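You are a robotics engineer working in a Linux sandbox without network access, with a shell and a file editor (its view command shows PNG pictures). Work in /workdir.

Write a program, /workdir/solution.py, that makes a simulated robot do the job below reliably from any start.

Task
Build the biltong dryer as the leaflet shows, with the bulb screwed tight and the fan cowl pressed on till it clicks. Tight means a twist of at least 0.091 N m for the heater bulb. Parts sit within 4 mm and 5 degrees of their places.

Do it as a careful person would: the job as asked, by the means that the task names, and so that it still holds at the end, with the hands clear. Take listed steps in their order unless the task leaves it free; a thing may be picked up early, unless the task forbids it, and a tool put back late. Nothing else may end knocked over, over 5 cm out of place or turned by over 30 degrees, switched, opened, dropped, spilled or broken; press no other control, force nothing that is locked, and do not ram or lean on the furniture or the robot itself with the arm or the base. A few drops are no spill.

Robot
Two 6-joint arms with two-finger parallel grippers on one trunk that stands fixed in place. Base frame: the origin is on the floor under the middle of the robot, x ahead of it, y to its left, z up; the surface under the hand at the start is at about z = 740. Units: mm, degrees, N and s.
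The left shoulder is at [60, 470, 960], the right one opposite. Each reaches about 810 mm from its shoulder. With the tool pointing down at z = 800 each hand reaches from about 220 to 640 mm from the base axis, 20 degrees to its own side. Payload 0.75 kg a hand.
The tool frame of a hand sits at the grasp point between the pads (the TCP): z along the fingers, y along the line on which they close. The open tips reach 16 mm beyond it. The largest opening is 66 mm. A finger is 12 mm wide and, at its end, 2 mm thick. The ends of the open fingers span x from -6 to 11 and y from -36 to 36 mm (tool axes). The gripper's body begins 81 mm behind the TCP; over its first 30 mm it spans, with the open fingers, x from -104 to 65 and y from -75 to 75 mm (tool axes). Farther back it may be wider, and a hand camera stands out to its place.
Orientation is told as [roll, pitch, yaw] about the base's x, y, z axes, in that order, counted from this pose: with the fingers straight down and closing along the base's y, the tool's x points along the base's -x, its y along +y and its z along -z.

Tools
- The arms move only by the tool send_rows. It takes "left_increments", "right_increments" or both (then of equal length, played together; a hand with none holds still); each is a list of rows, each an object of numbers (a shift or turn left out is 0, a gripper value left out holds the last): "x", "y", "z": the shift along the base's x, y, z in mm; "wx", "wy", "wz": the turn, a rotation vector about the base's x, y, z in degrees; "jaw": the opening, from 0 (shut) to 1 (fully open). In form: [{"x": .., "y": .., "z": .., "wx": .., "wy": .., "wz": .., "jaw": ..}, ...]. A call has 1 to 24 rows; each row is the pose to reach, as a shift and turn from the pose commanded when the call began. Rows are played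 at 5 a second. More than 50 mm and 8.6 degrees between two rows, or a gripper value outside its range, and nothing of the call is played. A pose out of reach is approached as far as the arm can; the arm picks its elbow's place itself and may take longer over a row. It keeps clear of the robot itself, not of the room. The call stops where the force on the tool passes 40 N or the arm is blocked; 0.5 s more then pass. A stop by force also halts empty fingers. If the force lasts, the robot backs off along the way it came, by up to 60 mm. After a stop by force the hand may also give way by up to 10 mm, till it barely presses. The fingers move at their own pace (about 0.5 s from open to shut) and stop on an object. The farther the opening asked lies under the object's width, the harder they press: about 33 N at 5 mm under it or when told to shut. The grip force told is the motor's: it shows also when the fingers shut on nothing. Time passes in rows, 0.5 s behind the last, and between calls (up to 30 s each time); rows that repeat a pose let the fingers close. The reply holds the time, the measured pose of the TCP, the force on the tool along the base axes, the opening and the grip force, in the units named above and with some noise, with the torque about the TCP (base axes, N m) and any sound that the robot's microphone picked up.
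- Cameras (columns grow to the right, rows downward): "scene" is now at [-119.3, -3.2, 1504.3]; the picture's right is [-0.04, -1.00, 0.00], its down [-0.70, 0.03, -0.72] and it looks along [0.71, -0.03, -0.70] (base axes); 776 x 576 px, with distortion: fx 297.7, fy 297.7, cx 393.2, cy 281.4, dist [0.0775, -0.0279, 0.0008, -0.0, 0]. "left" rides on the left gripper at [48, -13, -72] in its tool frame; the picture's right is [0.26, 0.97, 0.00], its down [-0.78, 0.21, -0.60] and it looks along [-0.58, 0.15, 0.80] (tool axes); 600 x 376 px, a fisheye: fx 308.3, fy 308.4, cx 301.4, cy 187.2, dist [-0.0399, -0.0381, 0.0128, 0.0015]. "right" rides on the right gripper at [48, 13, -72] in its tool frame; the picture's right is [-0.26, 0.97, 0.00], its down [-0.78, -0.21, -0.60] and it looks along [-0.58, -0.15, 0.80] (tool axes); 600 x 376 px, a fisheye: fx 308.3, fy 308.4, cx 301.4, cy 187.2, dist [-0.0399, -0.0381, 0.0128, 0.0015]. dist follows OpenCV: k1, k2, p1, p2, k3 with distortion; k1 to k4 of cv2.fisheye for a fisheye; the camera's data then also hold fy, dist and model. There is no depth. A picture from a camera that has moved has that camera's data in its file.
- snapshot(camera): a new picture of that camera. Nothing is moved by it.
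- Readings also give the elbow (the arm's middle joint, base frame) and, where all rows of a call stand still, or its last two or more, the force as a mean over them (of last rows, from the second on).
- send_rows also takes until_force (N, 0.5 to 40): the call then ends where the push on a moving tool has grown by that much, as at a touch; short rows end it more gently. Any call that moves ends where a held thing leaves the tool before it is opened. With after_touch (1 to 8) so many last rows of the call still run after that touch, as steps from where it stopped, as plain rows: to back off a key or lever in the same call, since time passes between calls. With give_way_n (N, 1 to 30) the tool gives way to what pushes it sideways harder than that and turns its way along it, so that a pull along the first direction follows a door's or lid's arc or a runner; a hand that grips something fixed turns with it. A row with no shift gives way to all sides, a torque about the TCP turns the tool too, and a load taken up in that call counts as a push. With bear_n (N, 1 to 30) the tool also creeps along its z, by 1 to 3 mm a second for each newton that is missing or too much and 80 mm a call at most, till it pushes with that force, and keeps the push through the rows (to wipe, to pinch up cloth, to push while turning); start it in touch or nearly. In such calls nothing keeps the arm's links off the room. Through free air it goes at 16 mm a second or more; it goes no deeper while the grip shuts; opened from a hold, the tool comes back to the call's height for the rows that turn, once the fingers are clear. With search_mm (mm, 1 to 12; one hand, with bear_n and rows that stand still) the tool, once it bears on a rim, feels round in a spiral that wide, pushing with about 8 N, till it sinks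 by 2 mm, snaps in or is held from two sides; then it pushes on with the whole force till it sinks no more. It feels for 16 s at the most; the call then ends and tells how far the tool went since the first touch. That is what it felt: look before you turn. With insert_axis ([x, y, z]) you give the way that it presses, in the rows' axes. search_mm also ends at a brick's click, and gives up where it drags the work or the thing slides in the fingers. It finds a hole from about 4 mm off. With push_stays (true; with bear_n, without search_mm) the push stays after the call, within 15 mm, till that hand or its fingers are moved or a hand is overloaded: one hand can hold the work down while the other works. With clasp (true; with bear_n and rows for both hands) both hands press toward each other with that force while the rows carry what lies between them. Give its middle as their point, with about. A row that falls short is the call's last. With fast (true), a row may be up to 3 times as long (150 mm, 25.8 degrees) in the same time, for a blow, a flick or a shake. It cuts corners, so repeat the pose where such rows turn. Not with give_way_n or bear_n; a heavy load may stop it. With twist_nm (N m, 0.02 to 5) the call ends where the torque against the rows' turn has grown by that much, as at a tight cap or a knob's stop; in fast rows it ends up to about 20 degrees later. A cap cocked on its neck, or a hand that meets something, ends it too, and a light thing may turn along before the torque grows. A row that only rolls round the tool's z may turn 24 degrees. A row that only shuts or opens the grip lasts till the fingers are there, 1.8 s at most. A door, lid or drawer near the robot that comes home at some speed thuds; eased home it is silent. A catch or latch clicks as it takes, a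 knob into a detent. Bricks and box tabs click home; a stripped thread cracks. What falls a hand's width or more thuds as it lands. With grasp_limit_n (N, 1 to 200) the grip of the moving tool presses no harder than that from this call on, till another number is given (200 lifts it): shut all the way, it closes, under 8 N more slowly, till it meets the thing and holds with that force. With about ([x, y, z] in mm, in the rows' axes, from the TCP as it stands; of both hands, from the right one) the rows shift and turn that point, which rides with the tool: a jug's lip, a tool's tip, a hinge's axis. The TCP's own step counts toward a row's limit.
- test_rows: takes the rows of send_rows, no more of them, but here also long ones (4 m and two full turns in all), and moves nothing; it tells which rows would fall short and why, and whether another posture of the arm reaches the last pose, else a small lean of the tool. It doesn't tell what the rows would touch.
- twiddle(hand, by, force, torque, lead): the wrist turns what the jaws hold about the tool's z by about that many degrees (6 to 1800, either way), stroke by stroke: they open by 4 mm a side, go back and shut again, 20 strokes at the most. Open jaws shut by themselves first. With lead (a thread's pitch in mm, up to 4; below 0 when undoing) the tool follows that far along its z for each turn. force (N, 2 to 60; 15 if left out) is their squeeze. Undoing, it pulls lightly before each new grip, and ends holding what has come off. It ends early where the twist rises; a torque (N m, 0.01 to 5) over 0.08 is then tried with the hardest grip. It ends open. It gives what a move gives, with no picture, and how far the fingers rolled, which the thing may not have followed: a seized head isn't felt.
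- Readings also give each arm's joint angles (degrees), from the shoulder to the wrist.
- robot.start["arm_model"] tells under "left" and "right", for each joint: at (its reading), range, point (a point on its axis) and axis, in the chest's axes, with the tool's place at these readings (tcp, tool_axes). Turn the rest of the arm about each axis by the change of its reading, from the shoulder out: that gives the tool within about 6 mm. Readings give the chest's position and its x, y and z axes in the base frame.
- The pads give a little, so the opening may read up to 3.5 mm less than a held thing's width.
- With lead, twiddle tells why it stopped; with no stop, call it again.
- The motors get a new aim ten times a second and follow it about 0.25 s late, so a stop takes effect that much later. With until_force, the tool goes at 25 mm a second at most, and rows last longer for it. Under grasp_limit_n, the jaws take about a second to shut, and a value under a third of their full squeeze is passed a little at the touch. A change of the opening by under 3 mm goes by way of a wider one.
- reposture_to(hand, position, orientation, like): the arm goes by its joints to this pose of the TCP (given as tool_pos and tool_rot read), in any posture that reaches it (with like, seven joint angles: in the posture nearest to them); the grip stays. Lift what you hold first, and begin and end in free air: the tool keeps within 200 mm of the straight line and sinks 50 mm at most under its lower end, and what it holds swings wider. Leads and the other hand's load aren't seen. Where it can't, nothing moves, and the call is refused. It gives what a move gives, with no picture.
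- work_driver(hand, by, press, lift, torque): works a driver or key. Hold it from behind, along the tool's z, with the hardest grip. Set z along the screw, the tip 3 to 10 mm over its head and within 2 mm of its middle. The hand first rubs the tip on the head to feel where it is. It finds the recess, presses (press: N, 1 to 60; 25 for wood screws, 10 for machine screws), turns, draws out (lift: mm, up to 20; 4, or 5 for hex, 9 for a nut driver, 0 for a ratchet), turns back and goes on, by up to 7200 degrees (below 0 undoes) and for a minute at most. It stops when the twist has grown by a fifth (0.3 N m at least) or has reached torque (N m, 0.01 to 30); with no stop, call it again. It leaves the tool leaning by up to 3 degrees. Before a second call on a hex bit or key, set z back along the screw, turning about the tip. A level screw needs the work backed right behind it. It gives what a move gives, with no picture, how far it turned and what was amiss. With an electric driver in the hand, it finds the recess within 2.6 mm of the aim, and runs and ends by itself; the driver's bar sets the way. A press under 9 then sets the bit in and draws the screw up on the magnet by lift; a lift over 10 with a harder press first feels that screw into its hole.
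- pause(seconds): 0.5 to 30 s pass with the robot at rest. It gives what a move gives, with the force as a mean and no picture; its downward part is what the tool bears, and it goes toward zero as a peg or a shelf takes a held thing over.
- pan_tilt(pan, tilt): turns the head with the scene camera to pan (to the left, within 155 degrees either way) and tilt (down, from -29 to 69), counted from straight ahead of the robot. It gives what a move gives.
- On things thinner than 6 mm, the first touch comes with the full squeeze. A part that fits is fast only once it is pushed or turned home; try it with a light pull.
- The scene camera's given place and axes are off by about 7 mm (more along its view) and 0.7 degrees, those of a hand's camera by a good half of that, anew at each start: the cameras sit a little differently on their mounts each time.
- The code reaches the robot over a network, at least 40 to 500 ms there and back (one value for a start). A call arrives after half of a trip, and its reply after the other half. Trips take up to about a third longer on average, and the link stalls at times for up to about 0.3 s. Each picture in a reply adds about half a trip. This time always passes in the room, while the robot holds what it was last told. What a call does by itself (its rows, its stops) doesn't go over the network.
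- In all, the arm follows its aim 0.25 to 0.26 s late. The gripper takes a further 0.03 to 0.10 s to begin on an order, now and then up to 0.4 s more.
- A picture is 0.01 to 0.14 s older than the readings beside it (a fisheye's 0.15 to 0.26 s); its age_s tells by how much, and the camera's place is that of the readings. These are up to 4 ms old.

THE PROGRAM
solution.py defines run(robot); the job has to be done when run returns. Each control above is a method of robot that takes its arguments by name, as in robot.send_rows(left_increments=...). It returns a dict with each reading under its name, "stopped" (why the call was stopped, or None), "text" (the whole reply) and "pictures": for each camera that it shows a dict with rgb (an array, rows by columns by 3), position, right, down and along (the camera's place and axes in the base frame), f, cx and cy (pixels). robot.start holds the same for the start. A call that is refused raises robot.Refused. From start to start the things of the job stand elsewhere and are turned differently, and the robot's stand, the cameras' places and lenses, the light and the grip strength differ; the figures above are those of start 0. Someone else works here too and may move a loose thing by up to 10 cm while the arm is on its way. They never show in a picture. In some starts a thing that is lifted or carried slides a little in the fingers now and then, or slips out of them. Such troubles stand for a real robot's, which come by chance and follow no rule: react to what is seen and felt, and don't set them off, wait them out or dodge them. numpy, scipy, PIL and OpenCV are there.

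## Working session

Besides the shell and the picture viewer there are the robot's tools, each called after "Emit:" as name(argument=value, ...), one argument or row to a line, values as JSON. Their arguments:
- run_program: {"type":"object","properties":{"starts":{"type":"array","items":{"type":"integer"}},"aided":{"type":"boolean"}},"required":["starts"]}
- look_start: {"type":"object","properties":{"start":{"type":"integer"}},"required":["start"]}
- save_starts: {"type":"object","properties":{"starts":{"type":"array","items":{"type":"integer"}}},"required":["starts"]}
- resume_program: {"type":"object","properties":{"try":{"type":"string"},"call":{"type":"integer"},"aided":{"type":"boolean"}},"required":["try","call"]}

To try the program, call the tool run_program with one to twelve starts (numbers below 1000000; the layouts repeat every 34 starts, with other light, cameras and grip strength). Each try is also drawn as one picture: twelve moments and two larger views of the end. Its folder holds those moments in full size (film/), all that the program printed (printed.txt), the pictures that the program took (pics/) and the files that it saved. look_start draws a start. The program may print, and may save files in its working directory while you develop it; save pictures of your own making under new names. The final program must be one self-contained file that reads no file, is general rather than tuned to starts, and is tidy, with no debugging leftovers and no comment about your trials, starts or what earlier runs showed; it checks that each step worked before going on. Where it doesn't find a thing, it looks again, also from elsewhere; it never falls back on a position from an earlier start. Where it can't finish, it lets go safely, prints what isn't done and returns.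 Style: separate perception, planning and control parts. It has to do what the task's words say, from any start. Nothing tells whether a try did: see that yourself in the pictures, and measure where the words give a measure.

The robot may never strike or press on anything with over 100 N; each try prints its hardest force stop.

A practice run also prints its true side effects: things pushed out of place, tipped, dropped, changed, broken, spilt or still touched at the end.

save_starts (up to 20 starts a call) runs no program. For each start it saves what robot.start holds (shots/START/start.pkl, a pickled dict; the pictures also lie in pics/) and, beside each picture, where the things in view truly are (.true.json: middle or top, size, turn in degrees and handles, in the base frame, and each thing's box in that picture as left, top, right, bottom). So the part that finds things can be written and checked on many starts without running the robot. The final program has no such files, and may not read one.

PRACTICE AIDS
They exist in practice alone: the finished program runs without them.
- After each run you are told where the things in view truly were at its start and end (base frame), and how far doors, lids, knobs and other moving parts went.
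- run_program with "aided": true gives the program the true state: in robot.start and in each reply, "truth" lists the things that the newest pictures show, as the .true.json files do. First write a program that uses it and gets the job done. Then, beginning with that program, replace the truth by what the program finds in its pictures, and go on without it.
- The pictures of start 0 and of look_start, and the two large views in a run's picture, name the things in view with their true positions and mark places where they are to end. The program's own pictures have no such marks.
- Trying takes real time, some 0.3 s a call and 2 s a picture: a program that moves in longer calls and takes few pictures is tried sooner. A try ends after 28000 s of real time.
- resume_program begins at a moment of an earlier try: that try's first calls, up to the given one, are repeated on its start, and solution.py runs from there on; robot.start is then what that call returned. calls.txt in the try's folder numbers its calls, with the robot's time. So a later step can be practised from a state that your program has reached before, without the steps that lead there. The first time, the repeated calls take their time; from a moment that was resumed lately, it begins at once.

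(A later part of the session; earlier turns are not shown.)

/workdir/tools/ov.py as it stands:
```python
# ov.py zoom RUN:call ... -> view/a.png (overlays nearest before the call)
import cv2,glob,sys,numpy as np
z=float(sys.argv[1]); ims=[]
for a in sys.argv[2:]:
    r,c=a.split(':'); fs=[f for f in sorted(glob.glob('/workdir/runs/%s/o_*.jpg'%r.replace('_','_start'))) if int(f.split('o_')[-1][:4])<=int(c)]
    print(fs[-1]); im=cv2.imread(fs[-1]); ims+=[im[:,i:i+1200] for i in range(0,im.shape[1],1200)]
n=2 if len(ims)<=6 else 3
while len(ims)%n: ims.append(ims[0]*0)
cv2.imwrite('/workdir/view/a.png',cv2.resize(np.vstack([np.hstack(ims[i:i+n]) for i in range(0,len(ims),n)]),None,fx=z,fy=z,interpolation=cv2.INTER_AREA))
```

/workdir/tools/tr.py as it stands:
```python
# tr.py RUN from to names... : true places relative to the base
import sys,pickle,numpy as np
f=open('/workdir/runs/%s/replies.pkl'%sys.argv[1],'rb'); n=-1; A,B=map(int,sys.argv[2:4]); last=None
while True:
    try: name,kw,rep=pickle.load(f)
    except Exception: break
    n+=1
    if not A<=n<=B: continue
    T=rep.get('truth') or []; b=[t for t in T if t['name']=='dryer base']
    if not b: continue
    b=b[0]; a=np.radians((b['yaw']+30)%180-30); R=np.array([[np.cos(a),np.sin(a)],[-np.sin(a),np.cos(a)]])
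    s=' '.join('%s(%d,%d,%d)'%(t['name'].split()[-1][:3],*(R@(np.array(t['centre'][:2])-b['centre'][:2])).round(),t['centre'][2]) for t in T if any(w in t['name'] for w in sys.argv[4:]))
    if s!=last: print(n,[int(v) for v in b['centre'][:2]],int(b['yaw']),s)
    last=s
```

```bash
cd /workdir; cat tools/seg.sh; W=220 tools/seg.sh 042_start51 300 420 | cut -c1-220 | head -150
```

```text
#!/bin/bash
# seg.sh RUN from to [all]
awk -v a=$2 -v b=$3 -v all=$4 '/^#/{n=substr($1,2)+0} n>=a&&n<=b&&(all||!/^#/){print (/^#/?"":n) $0}' /workdir/runs/$1/log.txt | sed 's/  */ /g' | cut -c1-${W:-150}
301 find_in_hand post:0.62(108) (-0.4 0 0.2 -0.3 2 0.1)
301 find_in_hand post:0.63(106) (-4.9 0.5 0.8 -0.2 2.6 0.4)
301 find_in_hand post:0.54(95) (-2.6 1.1 3.6 0 3.1 0.5)
301 find_in_hand post:0.46(95) (-2.7 1.7 5.1 0.2 2.1 0.3)
301 find_in_hand post:0.30(92) (-5.6 1.6 8.5 0.2 0.7 0.2)
301 find_in_hand post:0.05(116) (-3.8 0 1.3 0.1 -2.4 0.2)
301 find_in_hand post:0.05(103) (-1.8 0.2 -0.7 0 -0.2 0)
301 find_in_hand post:0.05(93) (3 -0.3 -3.2 0 1.3 -0.1)
301 relate post:0.57(114)/0.66(114) base:0.00(0)/0.93(108) (0 0.6 -0.1 0.1 -0.1 0) (-0.6 -0.3 0.6 0.1 -0.4 0.1)
301 SIGHT [ 0.5 4.9 25. 12.3 -11.9 0.3]
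304 find_in_hand post:0.56(97) (-0.9 -0.2 0.9 0 1.2 0.5)
304 find_in_hand post:0.67(102) (-6 0.2 2.1 0.2 1 0.6)
304 find_in_hand post:0.50(84) (-3.4 0.9 4.1 0.1 0.1 0.4)
304 find_in_hand post:0.35(98) (-4.6 1.3 6.7 0.1 -0.7 0.1)
304 find_in_hand post:0.26(125) (-1.8 2.2 1.2 -0.3 2.2 0.5)
304 find_in_hand post:0.06(111) (-4.2 -0.1 1.2 0.1 -2.1 0.2)
304 find_in_hand post:0.00(104) (0.1 0 -0.4 0 1.5 -0.1)
304 find_in_hand post:0.17(92) (0.3 -1.5 -1.9 0.3 0.6 -0.4)
304 relate post:0.67(114)/0.68(115) base:0.00(0)/0.93(108) (0.9 -0.4 -1.1 0.1 -0.1 0) (0.8 0.1 -0.6 0.7 -1.6 0)
304 SIGHT [ 0.3 4.1 21. 13.1 -11.7 -0.7]
307 find_in_hand post:0.61(117) (-0.6 0 0.1 -0.2 3.2 0.5)
307 find_in_hand post:0.68(116) (-5 0.5 0.9 0.1 0.6 -0.1)
307 find_in_hand post:0.62(103) (-2.7 1.2 2.9 0.1 0.6 -0.1)
307 find_in_hand post:0.56(95) (-3.1 1.8 4.8 -0.1 1.4 0)
307 find_in_hand post:0.05(99) (-1.5 0.2 2.7 0 -1.4 0.1)
307 find_in_hand post:0.07(116) (-3.8 0.2 0 0 -0.9 0.1)
307 find_in_hand post:0.01(104) (0.3 -0.1 -0.9 0 -1 0.1)
307 find_in_hand post:0.15(89) (3.1 -1.3 -3.5 0.3 1.6 -0.4)
307 relate post:0.68(113)/0.69(116) base:0.00(0)/0.94(110) (1.3 -0.1 -1.1 0.1 0 0) (0.7 0.2 -0.6 0.5 -1.1 0)
307 SIGHT [ -0.3 3.6 23.3 12.1 -11.7 -0.4]
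310 find_in_hand post:0.74(111) (-0.6 -0.1 0.3 0 1.1 0)
310 find_in_hand post:0.73(111) (-4.7 0.6 0.3 0 1 0)
310 find_in_hand post:0.62(105) (-3.9 1.3 1.8 0.2 0.9 0)
310 find_in_hand post:0.59(96) (-2.1 2.1 3.6 -0.1 1.7 0)
310 find_in_hand post:0.07(85) (-2.2 0.1 1.9 0 -0.7 0.1)
310 find_in_hand post:0.05(96) (-3.6 0.2 0.1 0 -1.2 0.1)
310 find_in_hand post:0.04(99) (2.9 -0.4 -3.5 -0.1 -0.1 0)
310 find_in_hand post:0.16(93) (2.4 -1.4 -2.9 0.3 0.3 -0.3)
310 relate post:0.70(111)/0.72(145) base:0.00(0)/0.93(114) (1.4 0.2 -0.9 0.1 0 0) (-0.1 0 0.1 0.2 0 -0.1)
310 SIGHT [ -0.8 3.7 37.7 12. -11.4 -0.9]
311 settled [-0.9 -0.2 1.4 0. -0. 0.2]
313 find_in_hand post:0.51(114) (0 0.1 -0.1 -0.1 1.2 0.1)
313 find_in_hand post:0.44(112) (-3 -0.4 -1.6 -0.2 2 0.3)
313 find_in_hand post:0.41(106) (-2.9 -0.7 -3.3 0 0.4 -0.2)
313 find_in_hand post:0.37(93) (0.1 -1.1 -2.8 0 0.2 -0.6)
313 find_in_hand post:0.27(82) (3.1 -1.1 -3.7 -0.1 0.9 -0.4)
313 find_in_hand post:0.21(69) (5.9 -0.9 -6.6 -0.1 1.3 -0.3)
313 find_in_hand post:0.15(85) (-6 0.8 6.6 0 -2.5 0.3)
313 find_in_hand post:0.20(78) (-5 0.8 4.9 0 -1.4 0.3)
313 relate post:0.51(112)/0.72(162) base:0.00(0)/0.90(115) (1.7 -0.3 -1.1 0 0 0) (0.5 0.2 -0.5 0 0.1 -0.1)
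313 SIGHT [ 4. -7.1 30.7 -11.5 -11.4 -0.1]
314 settled [ 0.9 -1. -0.6 -0.1 -0.1 -0.3]
317 find_in_hand post:0.49(113) (-0.7 0 0.7 0.1 0 -0.5)
317 find_in_hand post:0.42(113) (-3.6 -0.6 -0.7 -0.1 0.8 -0.2)
317 find_in_hand post:0.37(105) (-4 -1 -2.1 -0.1 0.4 -0.4)
317 find_in_hand post:0.27(89) (3.2 -0.8 -2.8 -0.1 1.6 -0.3)
317 find_in_hand post:0.26(81) (2.7 -0.4 -7.2 0 2.3 -0.2)
317 find_in_hand post:0.25(71) (4.9 -0.6 -8.2 0 2.3 -0.2)
317 find_in_hand post:0.13(80) (-4.3 0.7 6.9 0 -2.7 0.3)
317 find_in_hand post:0.23(78) (-4.6 1.1 2 0 0 0.3)
317 relate post:0.47(110)/0.73(182) base:0.00(0)/0.94(106) (1.9 0.3 -1.2 0 0 0) (0.1 0.1 0.2 0.2 -1.9 -0.7)
317 SIGHT [ 0.9 2.1 23.1 -12.4 -13.3 0.1]
317TROUBLE the right arm doesn't reach
320 find_in_hand post:0.48(110) (-0.4 0 0.4 0 -0.2 -0.2)
320 find_in_hand post:0.49(111) (-4 -0.8 -0.3 -0.1 -0.4 -0.2)
320 find_in_hand post:0.33(100) (-2.7 -0.8 -2.6 0 -0.5 -0.3)
320 find_in_hand post:0.30(88) (2.4 -1.2 -1.7 -0.1 -0.3 -0.4)
320 find_in_hand post:0.25(77) (3.9 -0.5 -6.6 -0.1 1.3 -0.1)
320 find_in_hand post:0.23(71) (5.3 -0.6 -8.7 -0.1 1.1 -0.1)
320 find_in_hand post:0.17(80) (-4.1 0.9 7.1 0.1 -1.9 0.3)
320 find_in_hand post:0.16(70) (-1.4 0.8 5 0.1 -1.5 0.2)
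320 relate post:0.50(108)/0.67(196) base:0.00(0)/0.96(114) (2.1 0.3 -1.3 0 0 0) (-0.1 0 0 -0.1 -0.4 -0.2)
320 SIGHT [ 1.8 1.6 38.1 -12.3 -13.5 0.1]
322 settled [ 0.1 -0.1 1.5 0.2 -0.1 0.2]
324 find_in_hand post:0.64(110) (-0.3 0 0 -0.2 1.5 0.5)
324 find_in_hand post:0.62(111) (-4.5 0.6 0.1 0 0 0.2)
324 find_in_hand post:0.52(101) (-2.7 1.3 1.8 0.1 0.2 0.2)
324 find_in_hand post:0.49(94) (-2.1 2 3.2 -0.1 0.3 0.2)
324 find_in_hand post:0.07(82) (-1 -0.1 1 0 -0.4 0.1)
324 find_in_hand post:0.04(98) (-2.8 0.3 0.3 0 0.1 0)
324 find_in_hand post:0.04(102) (-0.3 0.2 1.3 0 0.2 0)
324 find_in_hand post:0.17(86) (-0.3 -1.6 -2.7 0.3 0.2 -0.3)
324 relate post:0.59(108)/0.74(145) base:0.00(0)/0.95(112) (0.3 -0.7 -0.6 0.1 0 0) (0.5 0.1 -0.5 0.1 -0.3 0.4)
324 SIGHT [ 6.2 4.9 32.7 12. -11.6 -0.6]
326 settled [-0.3 0. -0.1 -0.1 -0.2 -0. ]
329 find_in_hand post:0.63(109) (0.1 0.1 -0.2 -0.3 1.5 0.7)
329 find_in_hand post:0.70(111) (-5 0.5 0.7 0 -0.8 0.1)
329 find_in_hand post:0.62(99) (-4.2 1.3 2 0.2 -0.8 0.1)
329 find_in_hand post:0.56(89) (-1.6 1.9 4.4 0.2 0 0.4)
329 find_in_hand post:0.08(79) (0 -0.1 1.2 0 0.5 0)
329 find_in_hand post:0.04(96) (-3 0.2 -0.5 0 0.5 0)
329 find_in_hand post:0.02(100) (0 0 -0.7 0 0.6 0)
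329 find_in_hand post:0.22(92) (1.3 -1.4 -2.2 0.4 -0.7 -0.3)
329 relate post:0.57(107)/0.64(114) base:0.00(0)/0.94(109) (0.2 0.1 -0.2 0.1 -0.1 0) (0.7 0.2 -0.8 0.1 -1 0.4)
329 SIGHT [ 0. 4. 22.2 12.5 -12.4 -0.1]
332 find_in_hand post:0.64(110) (-0.7 -0.1 0.6 -0.3 1.7 0.7)
332 find_in_hand post:0.68(110) (-5.4 0.4 1.2 -0.1 -0.4 0.1)
332 find_in_hand post:0.66(97) (-3.3 1.1 3.4 0.2 -0.5 0.1)
332 find_in_hand post:0.59(93) (-4.1 1.8 4.8 0.3 0.2 0.2)
332 find_in_hand post:0.07(81) (-1.4 0 -0.7 0 0.6 0)
332 find_in_hand post:0.06(79) (-3.3 0.1 -1.5 0 -0.2 0)
332 find_in_hand post:0.03(94) (0.7 -0.2 -1.7 0 1.3 -0.1)
332 find_in_hand post:0.24(85) (0.7 -1.4 -1.5 0.3 -2.3 -0.1)
332 relate post:0.63(107)/0.68(110) base:0.00(0)/0.94(110) (-0.1 -0.5 -0.3 0.1 0 0) (0.3 0 -0.3 0.1 -0.9 0.4)
332 SIGHT [ 0.1 3.6 20.6 13.3 -12.4 -0.4]
335 find_in_hand post:0.68(106) (-0.7 -0.1 0.7 -0.3 1 0.6)
335 find_in_hand post:0.67(108) (-4.7 0.6 0.3 -0.2 1 0.7)
335 find_in_hand post:0.58(99) (-3.7 1 3.4 0.2 -1.6 0.1)
335 find_in_hand post:0.50(90) (-3.7 1.5 5.1 0.2 -0.6 0.3)
335 find_in_hand post:0.13(81) (-3.6 -0.4 0.2 0.1 -1.2 0.1)
335 find_in_hand post:0.05(74) (-1.3 0.2 0 0 1.1 -0.1)
335 find_in_hand post:0.04(85) (-1 0 -0.6 0 0 0)
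335 find_in_hand post:0.23(87) (3.4 -1.5 -0.5 0.3 -1.2 -0.3)
335 relate post:0.64(105)/0.70(112) base:0.00(0)/0.95(108) (-0.2 -0.3 -0.3 0.1 -0.1 0) (-0.1 0 0.1 0.1 -1.7 0.3)
335 SIGHT [ 0.3 3.4 21.1 12.5 -12.3 0.2]
336TROUBLE the post doesn't go in
338TROUBLE the right arm doesn't reach
338TROUBLE the right arm doesn't reach
341 find_in_hand post:0.55(105) (-0.1 -0.2 0.4 0 1.1 -0.1)
341 find_in_hand post:0.56(105) (-3.5 -0.2 -1.3 0.1 0.6 -0.3)
341 find_in_hand post:0.48(93) (0.9 -0.1 0.5 0.1 1 -0.3)
341 find_in_hand post:0.49(89) (-0.6 -0.2 0 0.1 1.3 -0.3)
341 find_in_hand post:0.49(80) (0 -0.1 0.3 0.1 1.3 -0.3)
341 find_in_hand post:0.46(74) (0 -0.2 0.5 0.1 0.7 -0.3)
341 find_in_hand post:0.49(68) (0.6 -0.2 0.5 0.1 0.4 -0.3)
341 find_in_hand post:0.46(59) (0.5 -0.3 0.4 0.1 0.3 -0.3)
341 put_down post:0.57(107) (-0.2 -0.2 0.7 0 1.3 -0.2)
342 settled [-0.1 -1.1 -0.4 0.4 -0.4 -0. ]
349 refine post:0.83(115) (0 1.1 -0.3 0 0.1 -2.1)
351TAKE post [ 530.1 -379. 834.8] yaw 42.9 lean 0.1 [] right tilt 75 roll 0
354 refine post:0.62(87) (3.8 3.5 -0.8 0.1 0.3 -1.3)
356 settled [-0.3 0.1 -0.1 0. -0.1 0.4]
364 find_in_hand post:0.35(132) (3.5 0.1 -3.1 -0.1 3.1 0.5)
364 find_in_hand post:0.41(134) (0.4 0.2 -4.8 -0.1 3 0.5)
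364 find_in_hand post:0.42(125) (0.9 0.3 -4.3 -0.2 3.7 0.3)
364 find_in_hand post:0.45(115) (0.8 0.3 -3.8 -0.2 4.1 0.2)
364 find_in_hand post:0.46(106) (1.3 0.5 -4.1 -0.2 3.8 0.1)
364 find_in_hand post:0.50(101) (-0.1 0.5 -4.4 -0.2 4 0)
364 find_in_hand post:0.49(92) (1.2 0.4 -3.7 -0.2 3.9 0.1)
364 find_in_hand post:0.51(89) (-0.3 0.2 -3.4 -0.2 4.6 0.2)
364 relate post:0.49(101)/0.22(302) base:0.00(0)/0.96(96) (0.5 -0.6 0.9 0 -0.1 0) (0.4 0.3 -1.3 0 -3.2 -0.6)
364 SIGHT [-4.8 -1.6 25.9 -0.7 0.5 0.5]
365 settled [ 1.2 -0.7 -0.6 0.1 -0.1 -0.2]
367 find_in_hand post:0.37(98) (-0.9 -0.1 1 -0.1 -0.9 0.3)
367 find_in_hand post:0.33(95) (-1 0.6 1.8 0 -1.4 0.3)
367 find_in_hand post:0.21(82) (0.2 0.8 4.9 0.2 -2.1 0.3)
367 find_in_hand post:0.40(88) (-3.2 0.3 9 0.2 -3.3 0.3)
367 find_in_hand post:0.29(78) (1.3 1.2 -0.5 0 -2 0.7)
367 find_in_hand post:0.05(75) (2 -0.1 -1 0 -0.3 0)
367 find_in_hand post:0.08(68) (-1.4 -0.1 -0.7 0 1.2 -0.1)
```

```bash
cd /workdir; cat > tools/sg.sh <<'E'
#!/bin/bash
W=${W:-170} /workdir/tools/seg.sh "$@" | grep -v -E "find_in_hand|settled"
E
chmod +x tools/sg.sh; tools/sg.sh 042_start51 200 600 | grep -E "TAKE|TROUBLE|SIGHT|CHECK |INSERTED|ASIDE|REFOUND" | cut -c1-100
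```

```text
201 SIGHT [-0.9 -0.1 27.9 -0.2 1.9 -0.3]
204 SIGHT [-3.1 2.2 16.1 4.5 6.9 -0.2]
227 SIGHT [ 0.3 -0.8 1.7 -0.7 -1.6 -0.7]
230 SIGHT [-1.8 -2.3 29.2 -0.1 0.9 -0.5]
233 SIGHT [ 2.4 2.3 16. 5. -7.1 -0.1]
245 SIGHT [-0.9 0.2 1.2 -0.3 -1.1 -0. ]
245INSERTED [-0.7 -0.5 0.9 -0.1 -1.1 0. ]
251CHECK dish [-0.6 0.1 -0.4 -1. -0.3 -0.6]
251TAKE shield [518.7 47.6 772.1] yaw -0.3 lean 0.5 [0.78 0.91] left tilt 30 roll 0
264 SIGHT [ 0.6 0.7 74.2 -0.3 0.2 -0.3]
267 SIGHT [ 1.7 -0.5 13.5 -0.7 -1.8 0.1]
269INSERTED [-1.5 -1.3 0.6 -0.1 0.1 0. ]
275CHECK shield [-0.6 -0.7 0.5 -0.7 -1.2 0.4]
275TAKE post [ 541.1 -190.5 844.8] yaw 88.3 lean 0.1 [] right tilt 75 roll 0
288 SIGHT [ 2. -1.3 41.7 0.1 0.1 0.1]
295 SIGHT [ 5.1 5.8 33.3 11.7 -11.4 -0.6]
301 SIGHT [ 0.5 4.9 25. 12.3 -11.9 0.3]
304 SIGHT [ 0.3 4.1 21. 13.1 -11.7 -0.7]
307 SIGHT [ -0.3 3.6 23.3 12.1 -11.7 -0.4]
310 SIGHT [ -0.8 3.7 37.7 12. -11.4 -0.9]
313 SIGHT [ 4. -7.1 30.7 -11.5 -11.4 -0.1]
317 SIGHT [ 0.9 2.1 23.1 -12.4 -13.3 0.1]
317TROUBLE the right arm doesn't reach
320 SIGHT [ 1.8 1.6 38.1 -12.3 -13.5 0.1]
324 SIGHT [ 6.2 4.9 32.7 12. -11.6 -0.6]
329 SIGHT [ 0. 4. 22.2 12.5 -12.4 -0.1]
332 SIGHT [ 0.1 3.6 20.6 13.3 -12.4 -0.4]
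335 SIGHT [ 0.3 3.4 21.1 12.5 -12.3 0.2]
336TROUBLE the post doesn't go in
338TROUBLE the right arm doesn't reach
338TROUBLE the right arm doesn't reach
351TAKE post [ 530.1 -379. 834.8] yaw 42.9 lean 0.1 [] right tilt 75 roll 0
364 SIGHT [-4.8 -1.6 25.9 -0.7 0.5 0.5]
367 SIGHT [ 10.1 5.9 37.8 12.2 -13.5 0.1]
379 SIGHT [ -5.1 -4.3 17. 11.5 -11.1 0. ]
382 SIGHT [ -8.7 -3.1 19.8 11.9 -10.5 -0. ]
385 SIGHT [ 0.3 -3.7 22.1 11. -12.8 -0.1]
388 SIGHT [ 0.4 -3.5 35.4 11. -12.7 -0. ]
393 SIGHT [ 4.3 -4.4 32.1 -11.8 -11.3 -0.6]
405 SIGHT [ -6. 4.9 22. -11.7 -11.7 -0.7]
408 SIGHT [ -7.2 5.5 19.4 -11.3 -10.9 -0.6]
411 SIGHT [ -6.6 5.1 18.9 -11.2 -11.1 -0.6]
414 SIGHT [ -5.9 4.1 41.6 -10.9 -11.2 -1.2]
419 SIGHT [ 5.2 2.6 35.5 12. -11.4 0.8]
424 SIGHT [ -5.1 -3.4 20.2 11.6 -11.2 0.2]
427 SIGHT [ -5.9 -4.7 20.5 11.6 -11.4 -0. ]
430 SIGHT [ 0.4 -7.4 26.4 10.7 -13. -0.2]
431TROUBLE the post doesn't go in
438 SIGHT [-0.5 -1. 23.3 -0.3 0.8 -0.5]
443 SIGHT [ 6.3 7.8 32. 11.6 -11.8 0.2]
455 SIGHT [ -6.1 -3.7 17.7 11.6 -11. -0.1]
458 SIGHT [ -4.8 -4.4 20.2 11.3 -11.3 0. ]
461 SIGHT [ -3.9 -5.3 22.5 11.1 -11.5 0.3]
464 SIGHT [ -3.5 -4.7 39. 11.1 -11.6 0.5]
472 SIGHT [ 3. -6.9 32.7 -11.5 -11.6 -0.6]
476 SIGHT [ -5.7 6.1 19. -11.5 -11.1 0. ]
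479 SIGHT [ -4.4 6.3 19.4 -11.2 -11.4 -0.3]
482 SIGHT [ -4. 1.6 20. -12.2 -11.1 -0.4]
485 SIGHT [ -0.8 0.2 36.6 -12.2 -11.3 -0.8]
489 SIGHT [ 8.2 5.2 35.3 11.3 -12.3 0. ]
501 SIGHT [ -5.6 -1.4 17.8 11.9 -10.9 0.2]
504 SIGHT [ -4.4 -4.3 18.1 11.5 -11.5 0. ]
507 SIGHT [ -4.5 -4.3 19.1 11.6 -11.3 -0.1]
508TROUBLE the post doesn't go in
514 SIGHT [-2.8 1.4 30.8 0.3 0.9 -0.4]
518 SIGHT [ 6. 4. 31.6 11.3 -11.9 -0.1]
524 SIGHT [ -4.7 -3.5 20.6 11.6 -11.3 -0. ]
527 SIGHT [ -3.6 -3.4 19.9 11.4 -11.4 0.1]
530 SIGHT [ -5.7 -3.6 23.3 11.6 -11.2 0.1]
533 SIGHT [ -5.2 -5.1 43.5 11.5 -11.4 0.4]
538 SIGHT [ 1.7 -6.9 32.7 -11.5 -11. -0.5]
542 SIGHT [ -5.5 6.4 17.4 -11.2 -11.3 -0.1]
545 SIGHT [ -6.4 6.6 20.3 -11.2 -11.1 0.1]
548 SIGHT [ -3.1 2.9 26.6 -11.8 -11.8 -0.2]
551 SIGHT [ -1.4 2.3 42.1 -11.6 -12. -0.6]
561 SIGHT [ 6.4 5.2 33.1 11. -12.4 -0.1]
567 SIGHT [ -3.9 -0.7 18.2 11.6 -11.3 0.1]
570 SIGHT [ -6.6 -2.7 18.5 11.5 -10.9 0.2]
573 SIGHT [ -3.6 -4.1 22. 11.4 -11.6 0. ]
574TROUBLE the post doesn't go in
588TAKE post [ 529.1 -400.2 835.3] yaw 89.1 lean 0.0 [] right tilt 75 roll 0
```

```bash
cd /workdir; python tools/ov.py .5 042_51:304 042_51:332; python tools/tr.py 042_start51 295 336 post | head -40
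```

```text
/workdir/runs/042_start51/o_0304_relate.jpg
/workdir/runs/042_start51/o_0332_relate.jpg
295 [360, 122] 88 pos(-183,-190,845) pos(-244,-190,845) pos(76,-69,872) pos(-364,-190,845)
296 [360, 122] 88 pos(-183,-190,845) pos(-244,-190,845) pos(78,-70,866) pos(-364,-190,845)
297 [360, 122] 88 pos(-183,-190,845) pos(-244,-190,845) pos(77,-69,865) pos(-364,-190,845)
299 [360, 122] 88 pos(-183,-190,845) pos(-244,-190,845) pos(71,-75,864) pos(-364,-190,845)
302 [360, 122] 88 pos(-183,-190,845) pos(-244,-190,845) pos(72,-75,859) pos(-364,-190,845)
305 [360, 122] 88 pos(-183,-190,845) pos(-244,-190,845) pos(71,-74,862) pos(-364,-190,845)
308 [360, 122] 88 pos(-183,-190,845) pos(-244,-190,845) pos(71,-74,876) pos(-364,-190,845)
310 [360, 122] 88 pos(-183,-190,845) pos(-244,-190,845) pos(71,-74,877) pos(-364,-190,845)
311 [360, 122] 88 pos(-183,-190,845) pos(-244,-190,845) pos(76,-44,869) pos(-364,-190,845)
314 [360, 122] 88 pos(-183,-190,845) pos(-244,-190,845) pos(76,-41,864) pos(-364,-190,845)
315 [360, 122] 88 pos(-183,-190,845) pos(-244,-190,845) pos(69,-35,861) pos(-364,-190,845)
318 [360, 122] 88 pos(-183,-190,845) pos(-244,-190,845) pos(69,-35,876) pos(-364,-190,845)
321 [360, 122] 88 pos(-183,-190,845) pos(-244,-190,845) pos(75,-58,871) pos(-364,-190,845)
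322 [360, 122] 88 pos(-183,-190,845) pos(-244,-190,845) pos(78,-71,871) pos(-364,-190,845)
325 [360, 122] 88 pos(-183,-190,845) pos(-244,-190,845) pos(78,-71,864) pos(-364,-190,845)
326 [360, 122] 88 pos(-183,-190,845) pos(-244,-190,845) pos(77,-71,864) pos(-364,-190,845)
327 [360, 122] 88 pos(-183,-190,845) pos(-244,-190,845) pos(70,-75,861) pos(-364,-190,845)
329 [360, 122] 88 pos(-183,-190,845) pos(-244,-190,845) pos(71,-75,861) pos(-364,-190,845)
330 [360, 122] 88 pos(-183,-190,845) pos(-244,-190,845) pos(71,-75,859) pos(-364,-190,845)
333 [361, 121] 88 pos(-183,-188,845) pos(-243,-189,845) pos(71,-75,859) pos(-363,-189,845)
335 [361, 121] 88 pos(-183,-188,845) pos(-243,-189,845) pos(71,-75,860) pos(-363,-189,845)
336 [361, 121] 88 pos(-183,-188,845) pos(-243,-189,845) pos(72,-75,885) pos(-363,-189,845)
```

View /workdir/view/a.png

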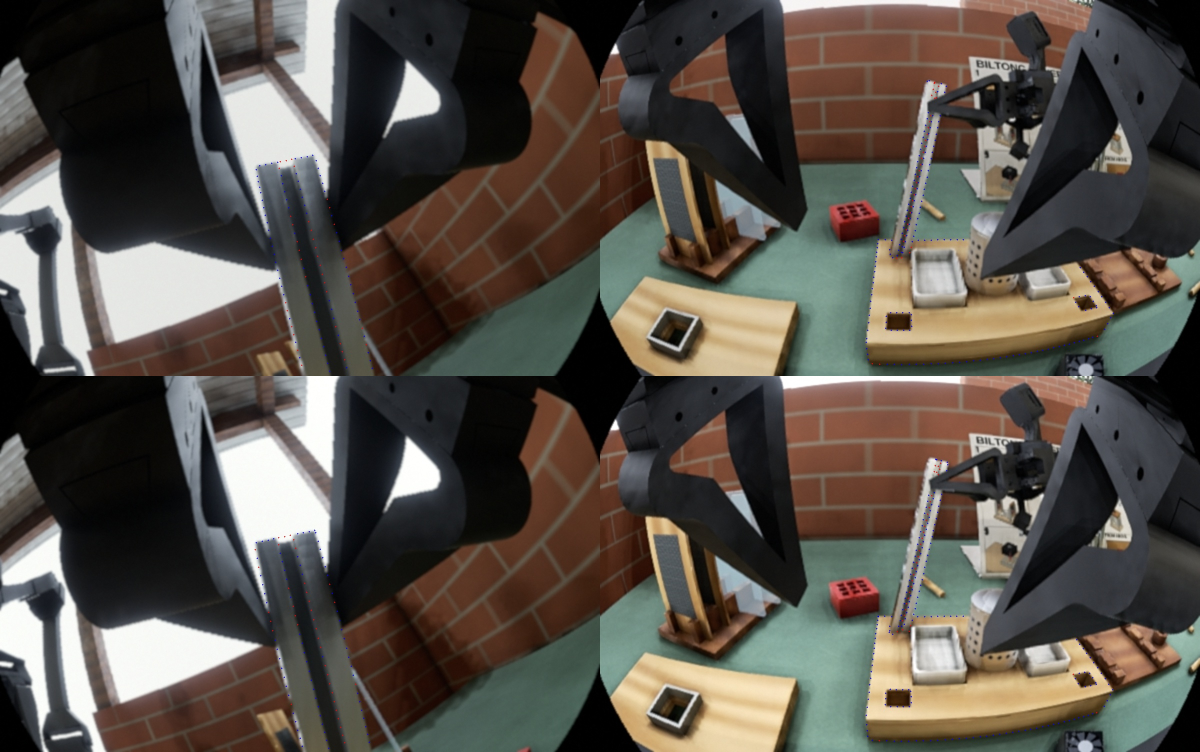

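```bash
cd /workdir; tools/sg.sh 042_start51 586 640 | grep -E "TAKE|TROUBLE|SIGHT|CHECK |INSERTED|relate" | cut -c1-120; for d in runs/042_start*; do echo -n "$d "; awk '/^TAKE/{t=$2" "$(NF-4)" "$(NF-2); k=0} /  relate/&&!k{k=1; if ($3 ~ /^[a-z]*:[0-9.]*\([0-9]\)\// ) printf "[%s] ", t}' $d/log.txt; echo; done
```

```text
588TAKE post [ 529.1 -400.2 835.3] yaw 89.1 lean 0.0 [] right tilt 75 roll 0
602 relate post:0.59(95)/0.83(146) base:0.00(0)/0.95(105) (0.5 0.2 -0.2 0.1 0 0.1) (0 -0.1 0.1 0.8 -1 0)
602 SIGHT [ 1.6 0.5 35.8 -0.1 0.2 -1.1]
608 relate post:0.67(95)/0.77(141) base:0.00(0)/0.94(104) (-0.4 -1.3 -0.6 0.1 0 0) (-0.1 -0.1 0.1 -0.1 -0.2 0.1)
608 SIGHT [ 5.6 3. 32. 11.3 -12. 0. ]
613 relate post:0.49(93)/0.64(169) base:0.00(0)/0.95(102) (0.3 -0.2 -0.1 0 0 0) (0.2 0.2 -0.3 -0.1 -2 0.3)
613 SIGHT [ 2.6 2.7 24.1 12.3 -13.5 -0.1]
616 relate post:0.62(88)/0.66(167) base:0.00(0)/0.95(98) (0.1 -0.2 -0.1 0 0 0) (0.1 0 0.1 -0.2 -1.4 0.1)
616 SIGHT [ 0.8 2.8 21.4 12.4 -12.6 0.1]
619 relate post:0.60(91)/0.67(165) base:0.00(0)/0.94(98) (0.2 -0.8 -0.2 0 0 0) (0 0 0.2 -0.1 -1.6 0.1)
619 SIGHT [ 0.8 2.4 20.3 12.3 -12.8 0.2]
621INSERTED [ 0.4 1.5 4.3 0.2 0. -0.2]
627 relate post:0.71(72)/0.75(124) base:0.00(0)/0.94(99) (0.1 -0.6 -0.5 0 0 -0.1) (-0.1 0.9 0.5 -0.4 0.1 -0.1)
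627CHECK post [-0.2 0.1 0. -0.4 0.1 -0.3]
627TAKE post [ 539.3 -250.5 844.8] yaw 88.3 lean 0.1 [] right tilt 75 roll 0
runs/042_start36 [notched left 30] [rod left 14] [rod right 45] [rod right 45] [lid left 14] 
runs/042_start46 [post right 52] [notched left 38] [notched left 45] [rod right 7] [rod right 38] [lid left 29] 
runs/042_start47 [post left 75] [notched left 7] [notched left 37] [rod left 14] [rod left 29] [rod left 16] [lid left 22] 
runs/042_start48 [post right 52] [notched left 38] [notched left 38] [rod right 22] [rod right 45] [rod right 38] [lid left 37] 
runs/042_start49 [notched left 37] [rod right 29] [rod left 22] [rod right 29] [lid left 14] 
runs/042_start50 [shield right 68] [post left 67] [notched left 20] [rod left 0] [rod left 14] [rod left 0] [lid left 14] 
runs/042_start51 [post right 75] [post right 75] [post right 75] [post right 75] [rod left 23] [rod right 45] [rod right 37] [rod left 7] [lid left 14] 
runs/042_start52 [rod left 14] [rod left 22] [rod right 37] [lid left 14] [lid left 14] 
runs/042_start53 [notched left 7] [notched left 16] [rod left 7] [rod left 7] [rod right 37] [lid left 7] 
runs/042_start54 [notched left 14] [notched left 38] [rod right 29] [rod right 37] [rod left 36] [lid left 22] 
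runs/042_start55 [notched left 14] [rod left 7] [rod right 37] [rod right 37] [lid left 7] 
runs/042_start56 [post left 59] [post right 75] [rod right 45] [rod left 15] [rod left 48] [lid left 29] 
```

```bash
cd /workdir; cat tools/final.py | head -30; python tools/final.py 042 2>&1 | cut -c1-250 | tail -40
```

```text
# last true places of the parts relative to the base (aided runs)
import sys,pickle,glob,numpy as np
for d in sorted(glob.glob('/workdir/runs/%s*'%sys.argv[1])):
    f=open(d+'/replies.pkl','rb'); n=-1; last={}
    while True:
        try: name,kw,rep=pickle.load(f)
        except Exception: break
        n+=1
        if name!='snapshot': continue
        T=rep.get('truth') or []; b=[t for t in T if t['name']=='dryer base']
        if not b: continue
        b=b[0]; a=np.radians(b['yaw']%180); R=np.array([[np.cos(a),np.sin(a)],[-np.sin(a),np.cos(a)]])
        for t in T:
            p=R@(np.array(t['centre'][:2])-b['centre'][:2])
            if abs(p).max()<100 and ('hanging' in t['name'] or t['name'].endswith('bulb')) and t['centre'][2]<945: last[t['name'][-4:],round(p[0]/50)]=(n,p.round().astype(int).tolist(),int(t['centre'][2]),int((t['yaw']-b['yaw'])%180),t['tilt'])
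    print(d[-7:],n,*['%s@%d%s z%d y%d t%d'%(k[0],*v) for k,v in sorted(last.items())])
start36 1048  rod@1001[-50, -3] z931 y89 t9  rod@1014[0, -4] z931 y89 t27  rod@1001[49, -3] z931 y89 t9
start46 865  rod@862[-49, -1] z931 y90 t9  rod@862[50, 0] z931 y90 t27
start47 908  rod@903[-50, -3] z931 y90 t9  rod@903[-1, -3] z931 y90 t9  rod@903[50, -1] z931 y90 t9
start48 783  rod@780[-48, -3] z931 y90 t153  rod@780[1, -3] z931 y90 t27  rod@780[51, -3] z931 y90 t9
start49 809  rod@806[-49, 1] z931 y90 t27  rod@806[0, 1] z931 y90 t9  rod@806[50, 1] z931 y90 t9
start50 852  rod@846[-50, 1] z931 y90 t9  rod@846[1, 0] z931 y90 t9  rod@846[50, 1] z931 y90 t171
start51 1065  rod@1062[-51, -1] z931 y90 t9  rod@1062[-1, -1] z931 y90 t9  rod@1062[48, -1] z931 y90 t9
start52 1066  rod@962[-50, 0] z931 y90 t9  rod@1012[1, -1] z931 y90 t27  rod@1005[51, -3] z931 y90 t9
start53 790  rod@783[-49, 3] z931 y90 t9  rod@783[2, 0] z931 y90 t9  rod@783[51, 0] z931 y90 t9
start54 879  rod@876[-50, 0] z931 y90 t27  rod@876[0, -3] z931 y90 t117  rod@876[50, 0] z931 y90 t9
start55 858  rod@855[-49, 1] z931 y91 t153  rod@855[0, -1] z931 y90 t27  rod@855[50, 1] z931 y91 t27
start56 807  rod@757[-50, -1] z931 y90 t9  rod@757[1, -2] z931 y90 t27  rod@757[50, 0] z931 y90 t81
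```

```bash
cd /workdir; sed -n 85,160p src/2_kit.py
```

```text
def finger_beads():
    heights = np.array([16, 12, 8, 3, -3, -10, -19, -30, -44, -60])
    front, back, inner, outer = (np.interp(-heights, [-17, 20, 45, 70], sizes) for sizes in (
        (-2, -15, -24, -30), (9.5, 18, 29, 32), (0, 1, 6, 8), (2, 18, 27, 28)))
    return np.array([(x, (i + o) / 2, z, (o - i) / 2) for z, f, b, i, o in zip(heights, front, back, inner, outer)
                     for x in np.linspace(f + (o - i) / 2, b - (o - i) / 2, 3)])


DECK, HOLDER_TOP, LID_DECK, COLLAR_TOP, NOTCH_FLOOR = 30.3, 47.3, 16.0, 28.3, 154.0
SOCKETS = grid([-90, 90], [-55, 55], [DECK])

BASE = Kind("base", 180,
            [box(WOOD, 229.6, 159.6, 0, DECK), drum(WHITE, 22.3, DECK, 39.4), drum(WHITE, 16.3, 39.4, HOLDER_TOP),
             round_mark(DARK, 7.5, HOLDER_TOP)] + [mark(DARK, 20.9, 20.9, z, x, y) for x, y, z in SOCKETS],
            [(WOOD, 0.5, border(214, 144, 30)), (WOOD, -0.4, border(250, 180, 30)), (DARK, 0.3, SOCKETS),
             (DARK, -0.3, border(214, 144, 30)), (WHITE, 0.2, circle(14, 42, 8))], mass=0.25)
LID = Kind("lid", 180,
           [box(WOOD, 226, 156, 0, LID_DECK), box(UNSEEN, 49.8, 49.8, LID_DECK, COLLAR_TOP)]
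           + walls(BRIGHT, 49.8, 49.8, 3.9, COLLAR_TOP - 0.05, COLLAR_TOP + 0.05),
           [(WOOD, 0.8, border(210, 140, 16)), (WOOD, -0.5, border(244, 174, 16)),
            (DARK, 0.2, patch(24, 24, 28, 3)), (DARK, -0.3, border(180, 110, 16, 3))], mass=0.24)
BULB = Kind("bulb", 0,
            [drum(METAL, 6.8, 0, 18), lathe(WHITE, (7.7, 18), (12.8, 27.4), (12.8, 46.4), (6, 53.7))],
            [(WHITE, 1.0, circle(7, 37, 8)), (WHITE, -1.0, circle(23, 37))],
            fallen=[Look(move(z=z) @ turn(Y, tilt) @ move(z=-37), 360,
                         [(WHITE, 0.6, circle(7, z, 8)), (WHITE, 0.25, grid([-x], [-2, 2], [top])),
                          (WHITE, -1.0, np.roll(circle(23, z), 8, 0)[:17])])
                    for tilt, z, x, top in ((85, 13, 26, 13), (145, 17, 16, 39))])
DISH = Kind("dish", 180, walls(WHITE, 45.4, 74.4, 3, 0, 17.6) + [box(WHITE, 44, 73, 0, 3)],
            [(WHITE, 1.0, patch(38, 68, 17)), (WHITE, -1.0, border(58, 88, 17))])
SHIELD = Kind("shield", 0,
              [drum(UNSEEN, 27, 0, 61), lathe(WHITE, (27.2, 60.8), (27.2, 61), (10, 65.5))],
              [(WHITE, 1.0, np.vstack([circle(21, 61, 16), circle(10, 61, 8)])), (WHITE, -1.0, circle(34, 61))])
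POST = Kind("post", 90,
            [box(METAL, 20, 20, 0, 190), mark(BRIGHT, 10.2, 10.2, 190)]
            + [slot for s in (-10, 10) for slot in (box(DARK, 5, 0.1, 0, 190, y=s), box(DARK, 0.1, 5, 0, 190, x=s))]
            + [mark(BRIGHT, 7.4, 7.4, 190, x, y) for x, y in grid([-6.25, 6.25], [-6.25, 6.25])],
            [(BRIGHT, 1.0, patch(12, 12, 190, 3)), (BRIGHT, -1.0, border(32, 32, 190, 5))], mass=0.115,
            fallen=[Look(move(z=10) @ turn(Y, 90) @ move(z=-95), 180,
                         [(BRIGHT, weight, grid(np.linspace(-88, 88, 12), [-y, y], [20]))
                          for weight, y in ((1.0, 6), (-1.0, 22))])])
MESH = Kind("mesh panel", 180, [box(WOOD, 97.7, 4, 0, 165.2), box(BLACK, 66, 4.1, 27.3, 137.6)])
PANE = Kind("notched pane", 180,
            [box(BLUE, 168, 4, 0, NOTCH_FLOOR)]
            + [box(BLUE, size, 4, NOTCH_FLOOR, 165.2, x) for x, size in ((-70, 28), (-25, 38), (25, 38), (70, 28))])
ROD = Kind("rod", 180, [Solid(WOOD, np.vstack([circle(4.75, -60.5, 16), circle(4.75, 60.5, 16)])[:, ::-1] + [0, 0, 5])],
           [(WOOD, 1.0, grid(np.linspace(-56, 56, 17), [0], [8])),
            (WOOD, -1.0, grid(np.linspace(-56, 56, 9), [-12, 12], [8])), (WOOD, -0.2, grid([-76, -68, 68, 76], [0], [8]))])
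FAN = Kind("fan", 90, [box(GLOSSY, 38.6, 38.6, 0, 24.3), round_mark(WHITE, 7.3, 24.3)],
           [(BLACK, 0.7, border(31, 31, 24, 5)), (BLACK, -0.7, border(56, 56, 24)), (WHITE, 0.3, patch(4, 4, 24, 2))])
COWL = Kind("cowl", 90, [box(RED, 58, 58, 0, 31.5)], [(RED, 1.0, patch(48, 48, 30)), (RED, -1.0, border(72, 72, 30))])

# The leaflet's steps in their order, with each part's place on the base.
PLACES = {
    BULB: [move(z=39)],
    DISH: [move(x, 0, DECK - 3) for x in (-54, 54)],
    SHIELD: [move(z=DECK + 1)],
    POST: [move(x, y, z - 24) for x, y, z in SOCKETS],
    MESH: [turn(Z, yaw) @ move(0, 90, DECK) for yaw in (90, 270)],
    PANE: [turn(Z, yaw) @ move(0, 55, DECK) for yaw in (180, 0)],
    ROD: [move(x, 0, DECK + NOTCH_FLOOR) @ turn(Z, 90) for x in (-50, 0, 50)],
    LID: [move(z=DECK + 158)],
    FAN: [move(z=DECK + 158 + LID_DECK)],
    COWL: [move(z=DECK + 158 + LID_DECK)],
}
STEADY = (BULB, DISH, SHIELD, ROD, LID, FAN, COWL)  # the kinds that stand firmly on the bare table
PANELS = (MESH, PANE)

STAND = Kind("post stand", 180, [box(BROWN, 239.7, 78.6, 0, 32.2)],
             [(BROWN, 0.6, patch(224, 64, 32, 7)), (BROWN, -0.5, border(260, 100, 32)),
              (BRIGHT, 0.5, grid([-90, -30, 30, 90], [-3, 3], [200])),
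              (BRIGHT, -0.5, grid([-110, -60, 0, 60, 110], [-20, 0, 20], [200]))],
             [(POST, move(x, 0, 10)) for x in (-90, -30, 30, 90)], mass=0.1)
RACK = Kind("panel rack", 360, [box(BROWN, 140, 160, 0, 12.5)] + [box(UNSEEN, 15, 156, 12.5, 48, x) for x in (-29, 29)],
```

```bash
cd /workdir; grep -n -E "missed the rod|rod slipped" runs/042_*/log.txt | while IFS=: read f n r; do echo "== $f"; awk -v n=$n 'NR<=n{a[NR]=$0; if(/^TAKE/)t=NR} END{print a[t]; for(i=(n-7>t?n-7:t+1);i<=n;i++)print a[i]}' $f | sed 's/  */ /g' | cut -c1-150; done
```

```text
== runs/042_start46/log.txt
TAKE rod [ 689.2 -144.7 743.7] yaw -66.9 lean 0.1 [0.88 0.98] right tilt 46 roll -11
#738 send r 3 cpu0.0 t1674.2 [677.6, -107.6, 764.9] F [-4.7, -2.1, 1.1] gap 65.6 
#739 send r 3 cpu0.0 t1675.4 [677.8, -107.4, 765.6] F [0.1, -0.7, 2.3] gap 66.3 
#740 send r 3 cpu0.0 t1676.7 [677.5, -106.6, 765.4] F [2.6, 1.4, 0.1] gap 66.2 
#741 send r 3 cpu0.0 t1677.9 [677.4, -106.7, 764.9] F [15.8, 4.2, -0.9] gap 66.3 
 settled [-2.5 -0.6 -8.7 -0.8 0.4 0.6]
#742 send r 2 cpu0.0 t1679.4 [677.6, -106.1, 767.0] F [11.7, 4.9, -1.3] gap 0.0 
#743 send r 2 cpu0.0 t1680.7 [677.6, -106.3, 766.6] F [12.1, 3.9, -0.3] gap 22.9 
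TROUBLE the fingers missed the rod
== runs/042_start47/log.txt
TAKE rod [606.7 -10.6 744.8] yaw -80.0 lean 0.4 [0.84 0.97] left tilt 45 roll 0
#358 snapshot cpu0.0 {'camera': 'left'}
 refine rod:0.92(150) (-2.4 3.2 0.7 0.3 0 0.2)
#359 send l 2 cpu0.0 t808.8 [592.9, 38.2, 789.7] F [-3.9, 3.1, -0.3] gap 41.8 
#360 send l 16 cpu0.0 t812.8 [603.7, 18.6, 763.6] F [1.1, 0.0, -1.9] gap 41.8 
 settled [ 0.5 1.2 -0.5 -0.2 -0. 0.3]
#361 send l 2 cpu0.0 t814.1 [605.6, 17.1, 770.7] F [-5.2, 2.2, 0.9] gap 0.1 
#362 send l 2 cpu0.0 t815.3 [606.6, 17.1, 770.8] F [9.5, -4.9, -1.1] gap 23.1 
TROUBLE the fingers missed the rod
== runs/042_start47/log.txt
TAKE rod [627.1 -7. 746.8] yaw -74.8 lean 0.0 [0.66 0.87] left tilt 45 roll 0
 refine rod:0.93(150) (-0.2 2.9 0.2 0.3 0.1 -1)
#379 send l 2 cpu0.0 t860.1 [603.4, 59.7, 791.3] F [1.0, -0.7, -2.6] gap 42.0 
#380 send l 16 cpu0.0 t863.9 [619.3, 40.1, 765.8] F [5.4, -4.2, -2.0] gap 42.0 
#381 send l 3 cpu0.0 t865.2 [620.9, 42.2, 765.8] F [11.5, -6.7, -2.6] gap 42.0 
 settled [-0.8 0.4 -1.3 0.1 0. -0.1]
#382 send l 2 cpu0.0 t866.4 [621.4, 41.5, 770.2] F [-3.3, 1.1, 0.6] gap 0.0 
#383 send l 2 cpu0.0 t867.5 [621.4, 41.4, 770.2] F [1.2, 0.1, -0.5] gap 23.2 
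TROUBLE the fingers missed the rod
== runs/042_start49/log.txt
TAKE rod [450.5 663.1 745.4] yaw 14.8 lean 0.5 [0.86 0.97] left tilt 7 roll 0
#608 snapshot cpu0.0 {'camera': 'left'}
 refine rod:0.97(128) (-2.3 -0.2 0.8 0.1 0 0)
#609 send l 2 cpu0.0 t1430.8 [450.8, 666.6, 795.5] F [0.7, -0.9, -1.7] gap 22.9 
#610 send l 11 cpu0.0 t1433.7 [453.7, 668.0, 764.4] F [-0.1, -0.6, -2.8] gap 22.9 
 settled [-1. 0.2 -1.6 -0.1 0.2 0. ]
#611 send l 2 cpu0.0 t1435.0 [455.0, 668.8, 767.8] F [6.0, 2.9, 0.5] gap 0.0 
#612 send l 2 cpu0.0 t1436.3 [454.7, 668.7, 767.6] F [6.0, 2.4, -0.4] gap 23.1 
TROUBLE the fingers missed the rod
== runs/042_start54/log.txt
TAKE rod [620.4 40.6 744.8] yaw 1.5 lean 0.1 [0.78 0.97] left tilt 45 roll 0
#726 send l 19 cpu0.0 t1553.7 [597.9, 57.4, 784.3] F [-0.9, 2.3, -1.9] gap 66.1 
#727 snapshot cpu0.0 {'camera': 'left'}
 refine rod:0.84(150) (-1.1 4.3 0.2 -0.1 1.2 -2.3)
#728 send l 16 cpu0.1 t1557.7 [612.8, 40.6, 757.8] F [14.4, -8.2, -2.9] gap 66.1 
 settled [-0.7 -0.5 0.4 0. -0. -0.1]
#729 send l 2 cpu0.0 t1559.1 [614.7, 39.7, 765.0] F [-9.2, 4.9, 1.4] gap 0.0 
#730 send l 2 cpu0.0 t1560.3 [614.5, 39.6, 765.0] F [-6.0, 2.6, 1.1] gap 22.8 
TROUBLE the fingers missed the rod
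== runs/042_start55/log.txt
TAKE rod [ 378.4 -339.9 744.3] yaw 15.0 lean 0.0 [0.76 0.96] right tilt 45 roll 0
#625 snapshot cpu0.0 {'camera': 'right'}
 refine rod:0.95(150) (2.5 -0.9 1.4 0.2 -0.7 -0.7)
#626 send r 2 cpu0.0 t1422.4 [429.8, -335.0, 782.8] F [6.8, 0.8, -2.2] gap 42.5 
#627 send r 11 cpu0.0 t1425.2 [406.4, -331.1, 758.5] F [3.7, 1.1, -2.4] gap 42.5 
 settled [ 0.1 -0.8 0. 0. -0.1 -0.1]
#628 send r 2 cpu0.0 t1426.5 [406.6, -331.6, 761.6] F [3.5, 0.2, 1.4] gap 8.3 
#629 send r 10 cpu0.0 t1427.8 [407.1, -331.2, 773.0] F [-5.0, -1.2, 4.7] gap 0.1 stopped in row 4 (right hand): the held thing left the tool; CM 
TROUBLE the rod slipped out of the fingers
== runs/042_start55/log.txt
TAKE rod [ 511.8 -322. 744. ] yaw -41.8 lean 0.0 [0.86 0.97] right tilt 45 roll 0
#676 snapshot cpu0.0 {'camera': 'right'}
 refine rod:0.93(150) (0.7 -0.7 2 -0.1 -0.1 -0.3)
#677 send r 2 cpu0.0 t1529.2 [544.9, -360.8, 787.4] F [-8.7, -0.6, 0.5] gap 41.9 
#678 send r 11 cpu0.0 t1532.0 [533.0, -337.4, 761.0] F [-9.5, 0.1, 0.7] gap 41.9 
 settled [ 0.7 -0.2 -0.3 0. 0.2 -0.1]
#679 send r 2 cpu0.0 t1533.2 [534.7, -336.9, 765.3] F [-0.5, -0.6, 3.0] gap 8.6 
#680 send r 10 cpu0.0 t1534.5 [534.4, -337.2, 774.9] F [-12.4, -0.1, 3.3] gap 0.0 stopped in row 4 (right hand): the held thing left the tool; CM 
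TROUBLE the rod slipped out of the fingers
== runs/042_start55/log.txt
TAKE rod [ 529.4 -305.9 744.3] yaw -47.0 lean 0.1 [0.91 0.97] right tilt 52 roll 0
#697 snapshot cpu0.0 {'camera': 'right'}
 refine rod:0.82(150) (-0.8 1.3 0.7 0.4 0.4 0.5)
#698 send r 2 cpu0.0 t1577.0 [545.4, -338.9, 783.8] F [-8.0, 1.1, 0.5] gap 41.8 
#699 send r 12 cpu0.0 t1580.1 [534.6, -307.5, 759.1] F [2.1, 0.4, -3.2] gap 41.8 
 settled [ 0.8 -0.4 -0.3 -0.1 -0.1 -0. ]
#700 send r 2 cpu0.0 t1581.3 [536.3, -306.6, 763.2] F [-6.5, -0.5, 1.6] gap 9.2 
#701 send r 10 cpu0.0 t1582.6 [535.4, -306.7, 772.9] F [-7.7, -1.2, 3.3] gap 0.1 stopped in row 4 (right hand): the held thing left the tool; CM 
TROUBLE the rod slipped out of the fingers
== runs/042_start56/log.txt
TAKE rod [308.9 -94.5 751.3] yaw 19.6 lean 6.5 [0.42 0.9 ] left tilt 15 roll -13
#569 snapshot cpu0.0 {'camera': 'left'}
 refine rod:0.96(125) (-3.2 0 1.6 -0.1 -0.2 -0.2)
#570 send l 2 cpu0.0 t1324.3 [302.1, -80.4, 796.9] F [2.0, -3.7, -1.4] gap 23.7 
#571 send l 11 cpu0.0 t1327.4 [308.8, -85.6, 766.7] F [3.9, -8.0, -0.2] gap 23.7 
 settled [-0.7 0.8 -1.7 0.1 -0.1 -0.2]
#572 send l 2 cpu0.0 t1328.7 [308.9, -87.8, 770.1] F [4.6, -13.8, 0.6] gap 0.0 
#573 send l 2 cpu0.0 t1330.3 [308.7, -87.9, 770.0] F [-1.8, 6.6, -0.1] gap 23.0 
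TROUBLE the fingers missed the rod
```

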